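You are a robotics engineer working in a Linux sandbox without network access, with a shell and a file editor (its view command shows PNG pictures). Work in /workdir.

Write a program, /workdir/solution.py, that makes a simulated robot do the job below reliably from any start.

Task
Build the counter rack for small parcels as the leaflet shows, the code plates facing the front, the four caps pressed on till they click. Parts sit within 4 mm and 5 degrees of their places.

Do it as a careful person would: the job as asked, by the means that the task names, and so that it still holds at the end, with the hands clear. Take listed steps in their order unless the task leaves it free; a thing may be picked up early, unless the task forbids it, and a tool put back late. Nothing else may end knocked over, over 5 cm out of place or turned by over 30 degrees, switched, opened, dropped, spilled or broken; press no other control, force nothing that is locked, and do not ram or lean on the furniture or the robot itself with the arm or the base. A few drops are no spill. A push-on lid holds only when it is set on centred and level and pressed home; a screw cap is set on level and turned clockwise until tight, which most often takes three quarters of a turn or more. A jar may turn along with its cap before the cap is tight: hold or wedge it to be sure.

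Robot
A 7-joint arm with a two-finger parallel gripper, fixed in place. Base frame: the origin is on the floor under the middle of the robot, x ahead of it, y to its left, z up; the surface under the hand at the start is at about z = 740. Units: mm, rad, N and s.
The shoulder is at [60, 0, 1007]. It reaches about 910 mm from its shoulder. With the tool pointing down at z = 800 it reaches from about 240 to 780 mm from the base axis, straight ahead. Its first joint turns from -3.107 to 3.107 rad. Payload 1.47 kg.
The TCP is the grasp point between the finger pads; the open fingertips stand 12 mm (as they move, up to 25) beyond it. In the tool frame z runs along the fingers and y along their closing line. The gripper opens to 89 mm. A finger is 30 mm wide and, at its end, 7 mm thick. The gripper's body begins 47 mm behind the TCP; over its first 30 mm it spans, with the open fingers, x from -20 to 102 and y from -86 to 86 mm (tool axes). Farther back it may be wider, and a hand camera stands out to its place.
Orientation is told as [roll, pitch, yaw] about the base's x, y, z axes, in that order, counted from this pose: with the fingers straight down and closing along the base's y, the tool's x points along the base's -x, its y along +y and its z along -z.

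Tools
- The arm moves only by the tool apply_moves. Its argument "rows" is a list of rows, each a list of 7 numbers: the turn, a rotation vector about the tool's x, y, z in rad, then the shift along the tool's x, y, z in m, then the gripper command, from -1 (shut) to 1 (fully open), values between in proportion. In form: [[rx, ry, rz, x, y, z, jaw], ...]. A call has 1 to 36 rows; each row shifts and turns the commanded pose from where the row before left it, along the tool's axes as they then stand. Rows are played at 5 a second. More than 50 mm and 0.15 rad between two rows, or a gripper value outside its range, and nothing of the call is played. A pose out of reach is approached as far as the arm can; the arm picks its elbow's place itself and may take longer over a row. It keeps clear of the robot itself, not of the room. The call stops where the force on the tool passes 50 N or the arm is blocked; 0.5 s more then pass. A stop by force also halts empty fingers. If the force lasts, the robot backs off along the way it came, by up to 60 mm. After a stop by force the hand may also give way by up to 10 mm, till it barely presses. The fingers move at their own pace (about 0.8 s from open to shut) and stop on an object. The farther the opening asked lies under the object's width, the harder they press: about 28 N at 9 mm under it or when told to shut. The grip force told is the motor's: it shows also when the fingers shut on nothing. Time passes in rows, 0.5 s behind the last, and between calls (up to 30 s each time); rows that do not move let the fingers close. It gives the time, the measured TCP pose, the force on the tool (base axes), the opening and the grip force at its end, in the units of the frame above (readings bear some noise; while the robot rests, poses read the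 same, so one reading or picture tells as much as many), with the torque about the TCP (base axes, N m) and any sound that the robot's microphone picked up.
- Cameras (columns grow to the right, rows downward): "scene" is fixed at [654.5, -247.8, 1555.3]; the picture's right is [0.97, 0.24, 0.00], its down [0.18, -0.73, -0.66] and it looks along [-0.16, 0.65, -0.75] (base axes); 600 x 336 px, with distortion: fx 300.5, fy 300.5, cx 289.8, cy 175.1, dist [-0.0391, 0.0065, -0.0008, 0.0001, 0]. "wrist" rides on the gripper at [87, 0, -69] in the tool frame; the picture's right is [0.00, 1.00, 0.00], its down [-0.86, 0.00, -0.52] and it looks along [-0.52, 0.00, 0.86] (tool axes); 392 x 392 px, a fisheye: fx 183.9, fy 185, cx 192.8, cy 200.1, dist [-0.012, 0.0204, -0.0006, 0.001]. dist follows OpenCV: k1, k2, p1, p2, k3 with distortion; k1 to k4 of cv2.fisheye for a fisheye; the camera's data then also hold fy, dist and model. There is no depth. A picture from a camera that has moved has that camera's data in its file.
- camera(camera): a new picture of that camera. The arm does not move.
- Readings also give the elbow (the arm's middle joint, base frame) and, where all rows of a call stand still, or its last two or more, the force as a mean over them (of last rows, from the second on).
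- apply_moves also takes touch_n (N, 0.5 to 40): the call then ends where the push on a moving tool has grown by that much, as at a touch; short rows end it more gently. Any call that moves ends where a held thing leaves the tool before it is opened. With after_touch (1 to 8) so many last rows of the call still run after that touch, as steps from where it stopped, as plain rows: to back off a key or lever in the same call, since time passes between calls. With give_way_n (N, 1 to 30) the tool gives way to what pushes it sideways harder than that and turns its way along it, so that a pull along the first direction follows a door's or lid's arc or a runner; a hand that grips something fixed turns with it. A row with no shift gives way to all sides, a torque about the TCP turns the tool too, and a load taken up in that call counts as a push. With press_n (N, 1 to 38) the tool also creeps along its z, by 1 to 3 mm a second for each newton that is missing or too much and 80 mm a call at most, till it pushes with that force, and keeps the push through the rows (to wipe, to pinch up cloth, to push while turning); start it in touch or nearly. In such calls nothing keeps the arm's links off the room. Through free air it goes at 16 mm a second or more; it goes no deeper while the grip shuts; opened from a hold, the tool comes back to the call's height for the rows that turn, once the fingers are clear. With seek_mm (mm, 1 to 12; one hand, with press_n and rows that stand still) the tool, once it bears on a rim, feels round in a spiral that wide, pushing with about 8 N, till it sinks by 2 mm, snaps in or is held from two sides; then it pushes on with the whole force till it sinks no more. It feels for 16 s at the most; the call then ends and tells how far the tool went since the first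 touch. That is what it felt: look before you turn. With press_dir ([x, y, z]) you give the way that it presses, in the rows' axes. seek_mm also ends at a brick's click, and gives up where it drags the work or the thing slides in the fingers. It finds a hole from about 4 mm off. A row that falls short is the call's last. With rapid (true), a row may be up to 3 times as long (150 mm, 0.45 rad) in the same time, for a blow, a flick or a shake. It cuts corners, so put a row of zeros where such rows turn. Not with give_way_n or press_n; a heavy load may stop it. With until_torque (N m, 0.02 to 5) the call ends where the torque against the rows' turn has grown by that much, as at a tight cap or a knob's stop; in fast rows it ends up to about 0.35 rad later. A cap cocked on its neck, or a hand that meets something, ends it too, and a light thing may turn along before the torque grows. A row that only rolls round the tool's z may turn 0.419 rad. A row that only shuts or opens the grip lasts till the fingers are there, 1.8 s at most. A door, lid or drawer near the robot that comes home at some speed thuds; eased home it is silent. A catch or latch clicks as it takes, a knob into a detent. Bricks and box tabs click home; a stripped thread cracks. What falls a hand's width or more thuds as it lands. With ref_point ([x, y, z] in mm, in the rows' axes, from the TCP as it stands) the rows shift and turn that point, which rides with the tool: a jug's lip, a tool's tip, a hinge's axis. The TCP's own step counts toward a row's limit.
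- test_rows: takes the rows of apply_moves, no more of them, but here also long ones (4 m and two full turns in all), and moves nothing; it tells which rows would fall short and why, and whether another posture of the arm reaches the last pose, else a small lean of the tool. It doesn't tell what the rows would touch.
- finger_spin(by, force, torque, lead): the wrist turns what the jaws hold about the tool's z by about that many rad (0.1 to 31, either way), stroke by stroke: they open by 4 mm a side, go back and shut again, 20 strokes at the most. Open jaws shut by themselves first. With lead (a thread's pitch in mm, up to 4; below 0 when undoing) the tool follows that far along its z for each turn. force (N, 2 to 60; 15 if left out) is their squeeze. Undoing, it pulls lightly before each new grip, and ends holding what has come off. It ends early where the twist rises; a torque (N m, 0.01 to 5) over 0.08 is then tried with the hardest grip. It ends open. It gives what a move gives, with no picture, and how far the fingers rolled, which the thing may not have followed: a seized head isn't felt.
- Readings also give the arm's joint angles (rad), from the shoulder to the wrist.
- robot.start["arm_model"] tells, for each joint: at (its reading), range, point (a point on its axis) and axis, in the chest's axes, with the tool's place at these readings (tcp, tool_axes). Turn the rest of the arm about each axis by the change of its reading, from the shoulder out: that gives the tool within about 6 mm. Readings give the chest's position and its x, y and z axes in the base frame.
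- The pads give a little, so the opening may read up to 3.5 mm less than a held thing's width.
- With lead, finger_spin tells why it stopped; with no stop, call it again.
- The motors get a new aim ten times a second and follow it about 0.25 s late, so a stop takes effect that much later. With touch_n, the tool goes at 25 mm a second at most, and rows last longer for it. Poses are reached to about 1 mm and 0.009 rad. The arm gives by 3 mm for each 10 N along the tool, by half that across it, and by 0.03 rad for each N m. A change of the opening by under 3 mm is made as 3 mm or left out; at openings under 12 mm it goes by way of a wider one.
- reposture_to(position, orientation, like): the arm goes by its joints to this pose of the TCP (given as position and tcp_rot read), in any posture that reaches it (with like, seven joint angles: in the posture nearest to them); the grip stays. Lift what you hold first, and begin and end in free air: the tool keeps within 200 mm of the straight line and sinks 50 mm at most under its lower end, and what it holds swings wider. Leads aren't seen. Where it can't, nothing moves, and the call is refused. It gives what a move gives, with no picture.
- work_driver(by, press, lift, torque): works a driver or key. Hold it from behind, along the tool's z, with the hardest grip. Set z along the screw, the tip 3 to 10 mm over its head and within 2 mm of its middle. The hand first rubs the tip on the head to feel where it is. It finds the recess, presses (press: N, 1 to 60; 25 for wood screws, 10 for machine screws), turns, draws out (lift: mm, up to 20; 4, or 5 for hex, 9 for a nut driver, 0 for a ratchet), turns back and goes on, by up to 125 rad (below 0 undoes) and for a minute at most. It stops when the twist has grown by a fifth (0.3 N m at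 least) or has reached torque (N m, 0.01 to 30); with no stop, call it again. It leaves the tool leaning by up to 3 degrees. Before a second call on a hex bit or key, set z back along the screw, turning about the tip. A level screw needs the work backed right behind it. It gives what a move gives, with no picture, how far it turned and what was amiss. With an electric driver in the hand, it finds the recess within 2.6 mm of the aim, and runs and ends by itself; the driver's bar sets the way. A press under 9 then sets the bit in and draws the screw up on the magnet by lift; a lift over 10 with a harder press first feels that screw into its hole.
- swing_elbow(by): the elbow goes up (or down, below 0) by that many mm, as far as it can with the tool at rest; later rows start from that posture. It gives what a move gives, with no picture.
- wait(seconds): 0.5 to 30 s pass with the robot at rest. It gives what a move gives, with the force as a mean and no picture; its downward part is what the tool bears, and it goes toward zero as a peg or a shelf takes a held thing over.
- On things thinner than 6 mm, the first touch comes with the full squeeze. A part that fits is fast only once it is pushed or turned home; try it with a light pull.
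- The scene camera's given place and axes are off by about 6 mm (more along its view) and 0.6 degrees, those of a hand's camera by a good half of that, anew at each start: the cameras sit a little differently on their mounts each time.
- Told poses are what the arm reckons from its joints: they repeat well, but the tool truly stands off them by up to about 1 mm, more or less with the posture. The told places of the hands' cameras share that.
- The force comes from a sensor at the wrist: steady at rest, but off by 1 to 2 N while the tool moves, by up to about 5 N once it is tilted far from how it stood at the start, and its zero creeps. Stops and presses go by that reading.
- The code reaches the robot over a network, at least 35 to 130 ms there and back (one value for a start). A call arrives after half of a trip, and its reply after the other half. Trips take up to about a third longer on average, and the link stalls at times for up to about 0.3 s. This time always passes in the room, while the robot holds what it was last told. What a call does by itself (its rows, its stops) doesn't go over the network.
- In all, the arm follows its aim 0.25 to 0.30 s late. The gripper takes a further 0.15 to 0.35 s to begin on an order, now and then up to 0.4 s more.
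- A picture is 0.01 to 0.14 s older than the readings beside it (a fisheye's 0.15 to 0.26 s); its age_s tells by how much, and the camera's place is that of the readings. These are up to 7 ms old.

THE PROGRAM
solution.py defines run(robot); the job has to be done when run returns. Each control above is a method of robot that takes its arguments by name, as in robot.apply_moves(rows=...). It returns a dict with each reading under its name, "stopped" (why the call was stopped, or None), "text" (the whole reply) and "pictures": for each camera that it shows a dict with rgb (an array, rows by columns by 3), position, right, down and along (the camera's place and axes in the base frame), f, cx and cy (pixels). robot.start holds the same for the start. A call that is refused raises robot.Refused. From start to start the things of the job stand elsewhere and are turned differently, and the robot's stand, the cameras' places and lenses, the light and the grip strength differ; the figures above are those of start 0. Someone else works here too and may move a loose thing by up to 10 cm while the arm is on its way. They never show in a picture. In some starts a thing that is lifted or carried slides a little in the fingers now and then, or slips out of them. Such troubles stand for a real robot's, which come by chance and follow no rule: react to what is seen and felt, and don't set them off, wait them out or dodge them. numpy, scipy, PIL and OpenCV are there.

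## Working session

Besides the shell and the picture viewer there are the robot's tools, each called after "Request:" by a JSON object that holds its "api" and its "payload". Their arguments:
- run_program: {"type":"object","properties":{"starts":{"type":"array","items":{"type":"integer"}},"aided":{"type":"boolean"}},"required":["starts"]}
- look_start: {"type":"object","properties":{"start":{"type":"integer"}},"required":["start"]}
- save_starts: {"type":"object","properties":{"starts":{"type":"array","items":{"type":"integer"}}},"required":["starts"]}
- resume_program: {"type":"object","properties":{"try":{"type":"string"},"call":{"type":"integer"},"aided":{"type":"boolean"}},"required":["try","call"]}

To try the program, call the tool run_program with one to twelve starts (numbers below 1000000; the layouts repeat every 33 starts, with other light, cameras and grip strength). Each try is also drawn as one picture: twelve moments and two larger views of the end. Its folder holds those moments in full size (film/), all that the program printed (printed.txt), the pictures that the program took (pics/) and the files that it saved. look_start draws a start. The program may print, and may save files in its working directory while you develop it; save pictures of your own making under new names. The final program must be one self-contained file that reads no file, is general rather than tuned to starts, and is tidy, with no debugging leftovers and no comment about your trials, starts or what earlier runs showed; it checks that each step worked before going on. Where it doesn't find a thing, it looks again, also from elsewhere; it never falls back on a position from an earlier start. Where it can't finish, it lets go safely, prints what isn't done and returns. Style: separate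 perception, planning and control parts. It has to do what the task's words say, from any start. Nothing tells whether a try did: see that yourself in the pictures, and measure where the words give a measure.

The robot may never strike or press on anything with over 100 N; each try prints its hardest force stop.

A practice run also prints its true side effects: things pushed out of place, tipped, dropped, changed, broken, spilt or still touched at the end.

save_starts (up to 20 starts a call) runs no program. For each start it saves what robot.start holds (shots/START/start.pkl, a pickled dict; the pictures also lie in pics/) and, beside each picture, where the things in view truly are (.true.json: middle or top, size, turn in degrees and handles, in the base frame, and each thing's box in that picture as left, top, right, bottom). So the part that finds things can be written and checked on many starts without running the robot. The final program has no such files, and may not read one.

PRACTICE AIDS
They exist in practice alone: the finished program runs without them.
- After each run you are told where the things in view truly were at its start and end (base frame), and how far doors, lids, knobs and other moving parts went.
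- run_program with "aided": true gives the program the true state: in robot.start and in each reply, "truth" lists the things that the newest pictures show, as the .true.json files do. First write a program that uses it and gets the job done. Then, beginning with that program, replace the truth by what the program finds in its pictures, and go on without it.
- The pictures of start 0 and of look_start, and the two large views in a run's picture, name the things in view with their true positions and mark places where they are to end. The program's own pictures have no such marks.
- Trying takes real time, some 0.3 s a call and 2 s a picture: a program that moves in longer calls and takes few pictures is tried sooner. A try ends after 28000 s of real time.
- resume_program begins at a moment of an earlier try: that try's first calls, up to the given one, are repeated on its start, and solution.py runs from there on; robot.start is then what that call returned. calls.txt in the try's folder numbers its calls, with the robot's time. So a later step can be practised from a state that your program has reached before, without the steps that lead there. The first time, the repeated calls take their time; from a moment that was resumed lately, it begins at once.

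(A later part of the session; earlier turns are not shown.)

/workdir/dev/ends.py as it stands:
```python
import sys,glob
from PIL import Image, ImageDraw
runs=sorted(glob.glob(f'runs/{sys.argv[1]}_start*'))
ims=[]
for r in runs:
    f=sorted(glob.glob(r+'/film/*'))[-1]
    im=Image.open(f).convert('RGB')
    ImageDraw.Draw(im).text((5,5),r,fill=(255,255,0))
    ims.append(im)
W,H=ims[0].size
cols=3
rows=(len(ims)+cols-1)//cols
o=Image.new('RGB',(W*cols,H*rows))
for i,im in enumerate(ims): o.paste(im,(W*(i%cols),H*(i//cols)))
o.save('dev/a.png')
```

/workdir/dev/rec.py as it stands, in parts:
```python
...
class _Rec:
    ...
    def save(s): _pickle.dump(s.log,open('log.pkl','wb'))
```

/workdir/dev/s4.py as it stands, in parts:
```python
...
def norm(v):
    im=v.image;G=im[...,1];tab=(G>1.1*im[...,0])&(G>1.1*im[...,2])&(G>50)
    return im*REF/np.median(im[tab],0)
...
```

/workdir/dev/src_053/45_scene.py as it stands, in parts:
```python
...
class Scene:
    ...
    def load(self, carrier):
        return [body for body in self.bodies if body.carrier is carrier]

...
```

```bash
cd /workdir && python dev/ends.py 056 && python - <<'E'
import glob,json,numpy as np
from PIL import Image, ImageDraw
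# base places at the end, from the run report
B={(54,243):(485,420),(54,245):(471,425),(54,246):(496,336),(54,251):(559,324),(55,255):(510,356),(55,259):(385,432),(55,260):(484,400),(55,261):(491,397),
   (56,269):(489,418),(56,270):(458,442),(56,271):(400,489),(56,272):(506,396),(56,274):(410,427),(56,275):(458,432),(56,278):(471,425)}
tiles=[]
for (r,s),(x,y) in B.items():
    fs=sorted(glob.glob(f'runs/0{r}_start{s}/pics/*_wrist.png'),key=lambda f:int(f.split('/')[-1].split('_')[0]))
    best=None
    for f in fs:
        j=json.load(open(f[:-3]+'json')); p=np.array(j['position']); a=np.array(j['along'])
        d=np.array([x,y,780])-p; c=d@a/np.linalg.norm(d)
        if c<0.75 or np.linalg.norm(d)>330: continue
        im=np.asarray(Image.open(f).convert('RGB')).astype(int)
        yel=((im[...,0]>im[...,2]*1.8)&(im[...,1]>im[...,2]*1.5)&(im[...,0]>70)&(im[...,1]>im[...,0]*0.7))
        red=((im[...,0]>im[...,1]*1.8)&(im[...,0]>80))
        n=int(f.split('/')[-1].split('_')[0])
        if 1: 
            best=(best or [])+[(n,f,c)]
    # the look at about the time the last post goes in: 45 % through
    last=int(fs[-1].split('/')[-1].split('_')[0])
    tiles.append((r,s,best,last))
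W=392; o=Image.new('RGB',(W*5,W*3))
for i,(r,s,best,last) in enumerate(tiles):
    frac=0.36 if s not in (278,272) else 0.24
    if s==255: frac=0.45
    n,f,c=min(best,key=lambda e:abs(e[0]/last-frac)-0.15*e[2])
    im=Image.open(f).convert('RGB'); ImageDraw.Draw(im).text((4,4),f'{s} #{n}/{last}',fill=(255,255,0)); o.paste(im,(W*(i%5),W*(i//5)))
o.save('dev/b.png')
E
grep -n "^PANEL\|^MESH\|^WIRE" -A4 src/20_parts.py | head -30
```

```text
28:PANEL_DECK, PANEL_HEIGHT = 8.2, 19.0
29-CAP_HEIGHT, CAP_DEPTH = 14.5, 10.0
30-TRAY_DECK, TRAY_TOP, STAND_DECK, STAND_TOP = 5.0, 14.5, 5.0, 27.5
31-TRAY_SLOTS = (-80.0, -40.0, 0.0, 40.0, 80.0)
32-TRAY_POCKETS = ((-52.0, -115.3), (52.0, -115.3))
--
190:PANEL = Kind("shelf panel", panel_blocks(), 2, [Grip((x, 0, PANEL_HEIGHT), X, 11.4, (9,)) for x in UPPER_SLOTS])
191-POST = Kind("post", post_blocks(), 4, [Grip(Z * POST_LENGTH, across, 16, (48, 34)) for across in (X, Y)],
192-            [Grip(side * 8 + Z * z, np.cross(Z, side), 16, (14,), side) for side in SIDES for z in (20, 45, 125, 155)]
193-            + [Grip(0 * Z, across, 16, (34,), -Z) for across in (X, Y)], [X * QUARTER],
194-            holes=[(side * 8 + Z * z, side) for side in SIDES for z in range(26, 159, 12)])
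195:WIRE_BACK = Kind("wire back", wire_back_blocks(), 2, [Grip((x, 0, 52), Y, 8, (19,)) for x in (0, -15, 15)],
196-                 [Grip((x, 0, 33.5), Y, 23.8, (22,)) for x in (-POST_X, POST_X)] + sleeve_handles((25,), 9)
197-                 + [Grip((x, side * 4, 27.5), Z, 49, (11,), Y * side) for x in (0, -60, 60) for side in (-1, 1)],
198-                 (0 * X, X * QUARTER))
199-DIVIDER = Kind("divider", divider_blocks(), 2,
```

View /workdir/dev/a.png

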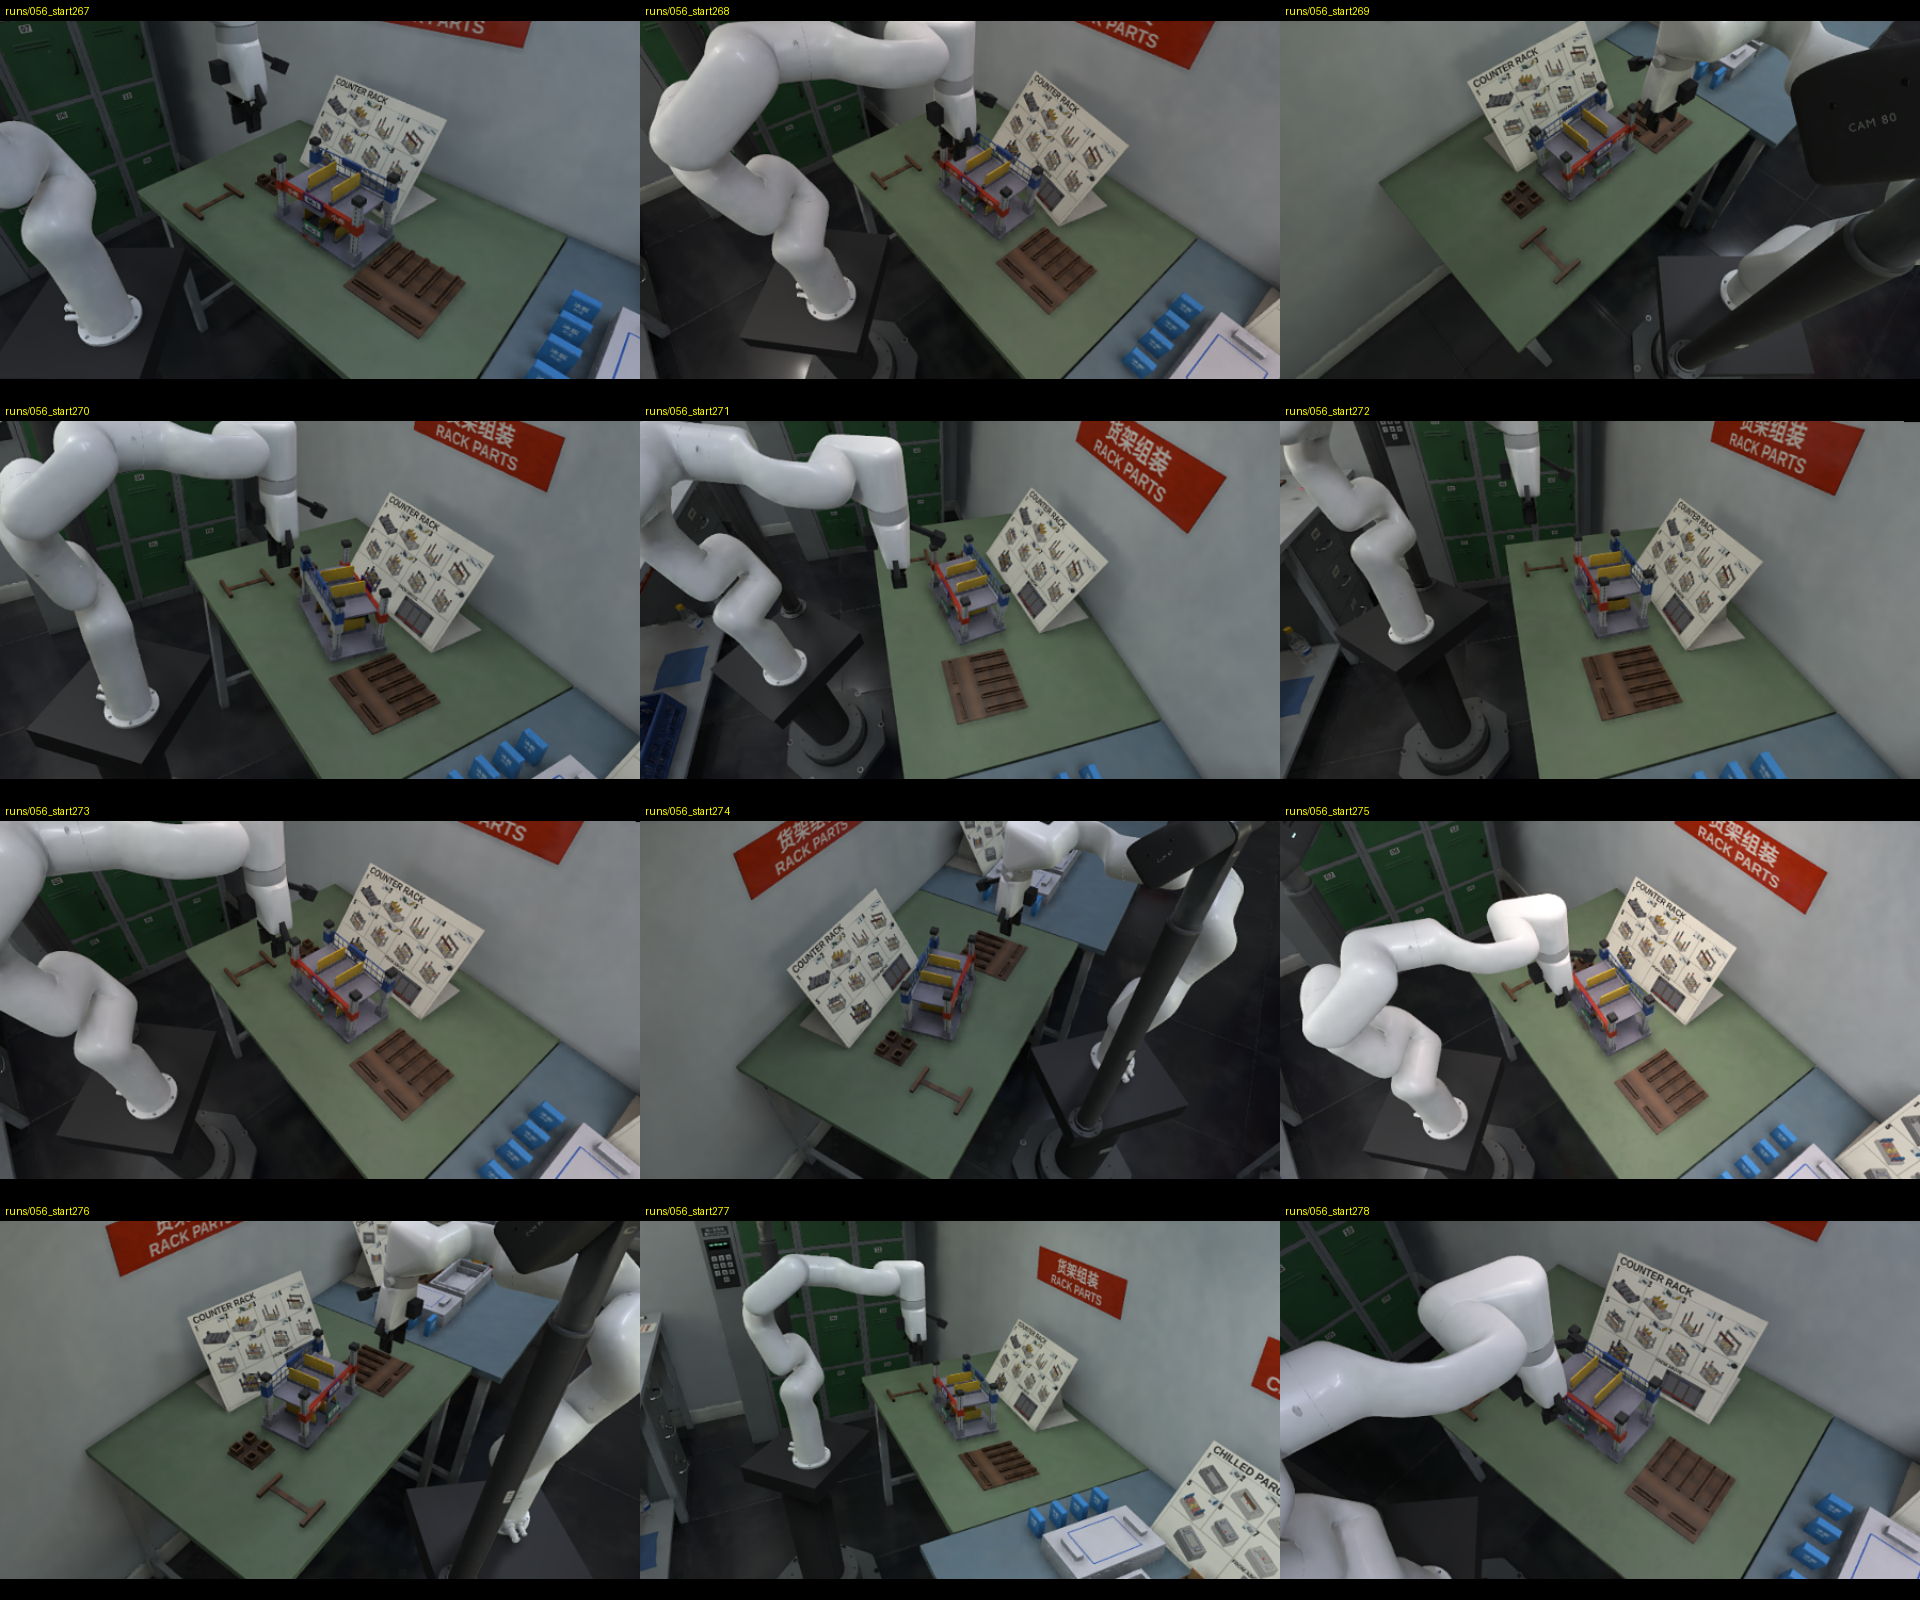

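View /workdir/dev/b.png

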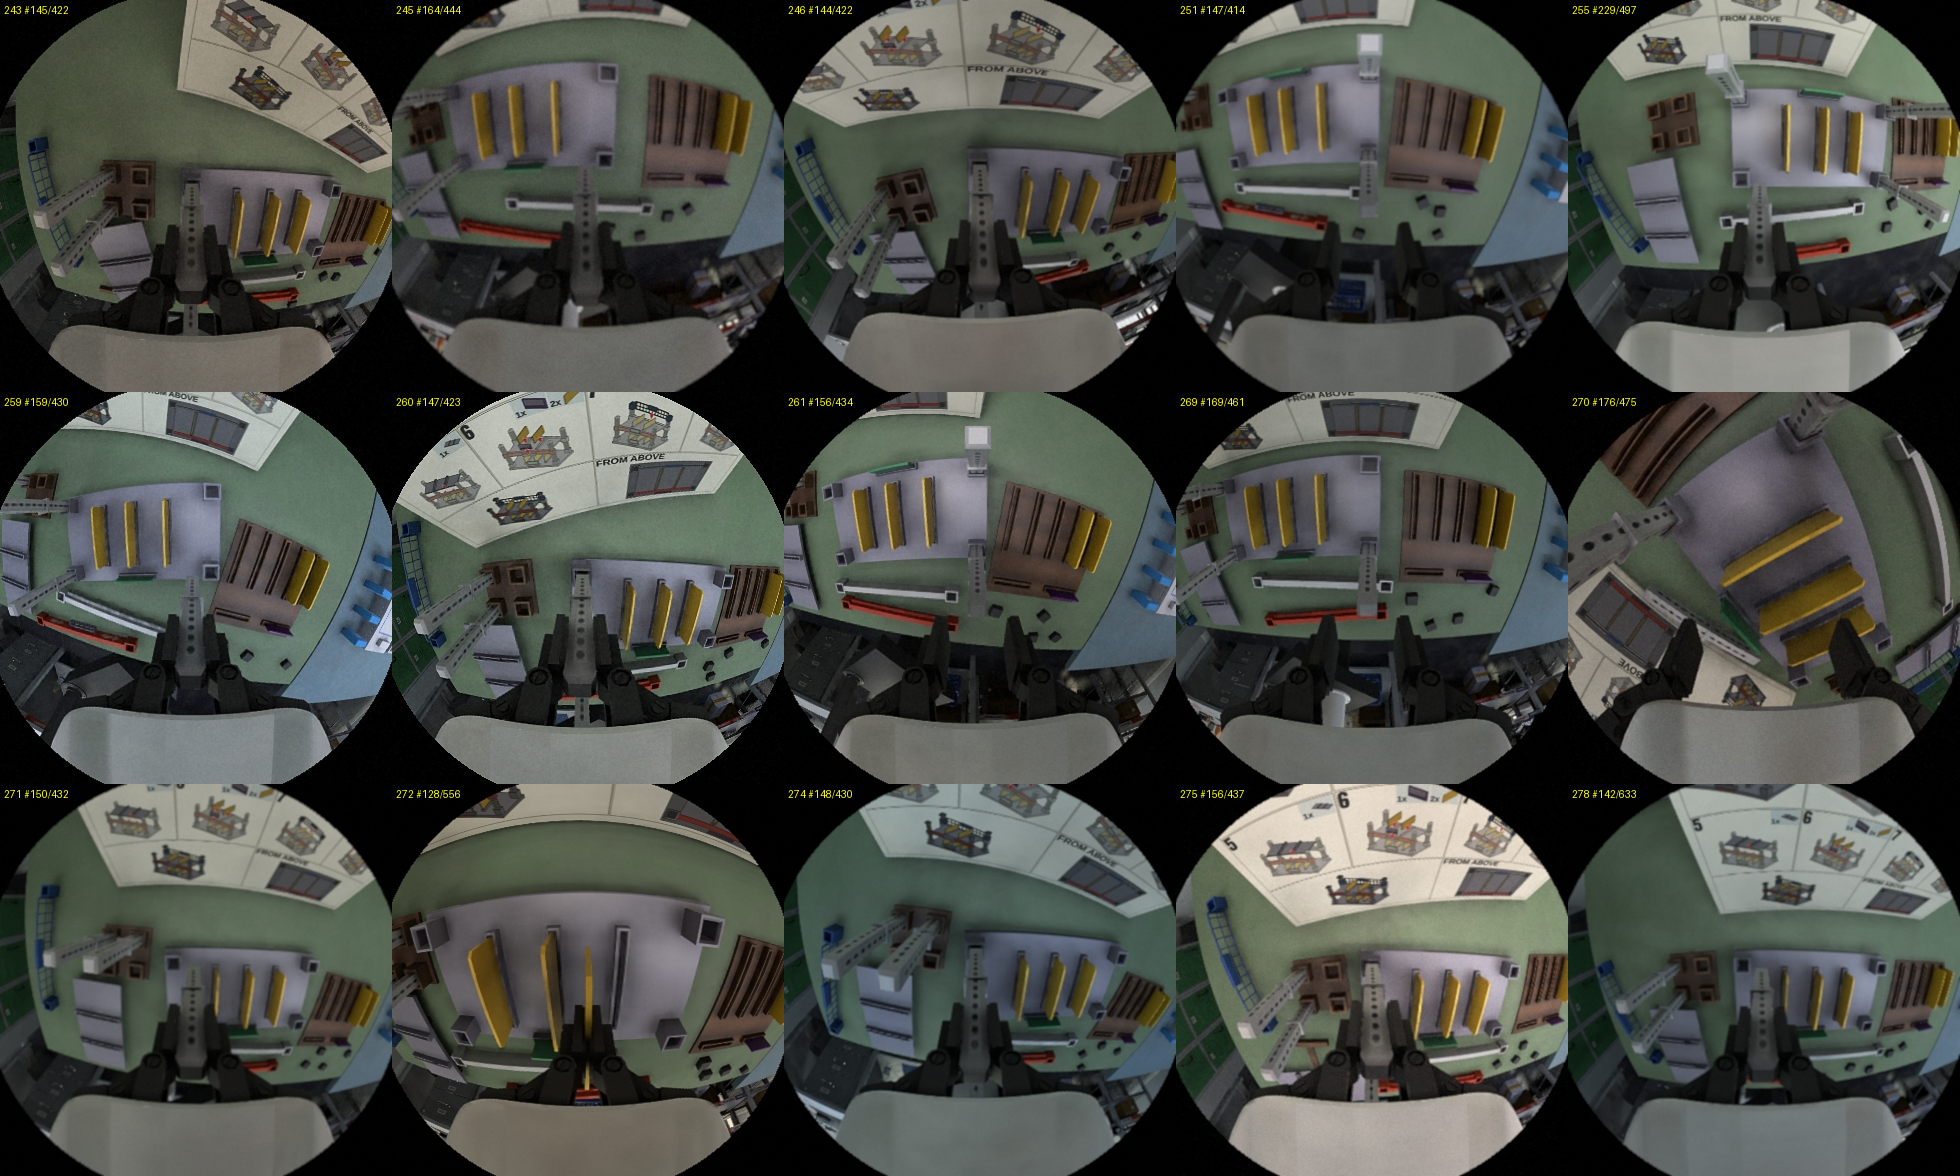

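```bash
cd /workdir && for r in runs/05[456]_start*; do cmp -s solution.py $r/solution.py || echo DIFFERENT $r; done; ls -d runs/05[456]_start* | wc -l
echo built: $(grep -l "The rack is built" runs/05[456]_start*/printed.txt | wc -l)
echo tries with drops: $(grep -l "slipped out" runs/05[456]_start*/printed.txt | wc -l) drops: $(cat runs/05[456]_start*/printed.txt | grep -c "slipped out")
cat runs/05[456]_start*/printed.txt | grep -v "slipped out\|is built" | sort | uniq -c
python -m py_compile solution.py && grep -n "^import\|^from" solution.py; grep -nic "truth\|pickle\|imwrite\|open(" solution.py
```

```text
36
built: 35
tries with drops: 11 drops: 19
     23 Looking again: a wire back was not found.
      2 Looking again: the base is not where it was seen.
      4 Looking again: the cap did not come between the fingers.
      4 Looking again: the divider had to be slid.
      1 Looking again: the purple code plate did not come between the fingers.
      1 Looking again: the purple code plate does not sit where it was put.
      1 Looking again: the rear beam was not held as meant.
      1 Looking again: the wire back slid in the fingers.
      1 Looking again: there is no free way for the arm.
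      1 Not fitted: wire back, cap, cap, cap, cap.
5:import collections
6:import contextlib
7:import copy
8:import functools
9:import itertools
11:import cv2
12:import numpy as np
13:from scipy.spatial.transform import Rotation
0
```

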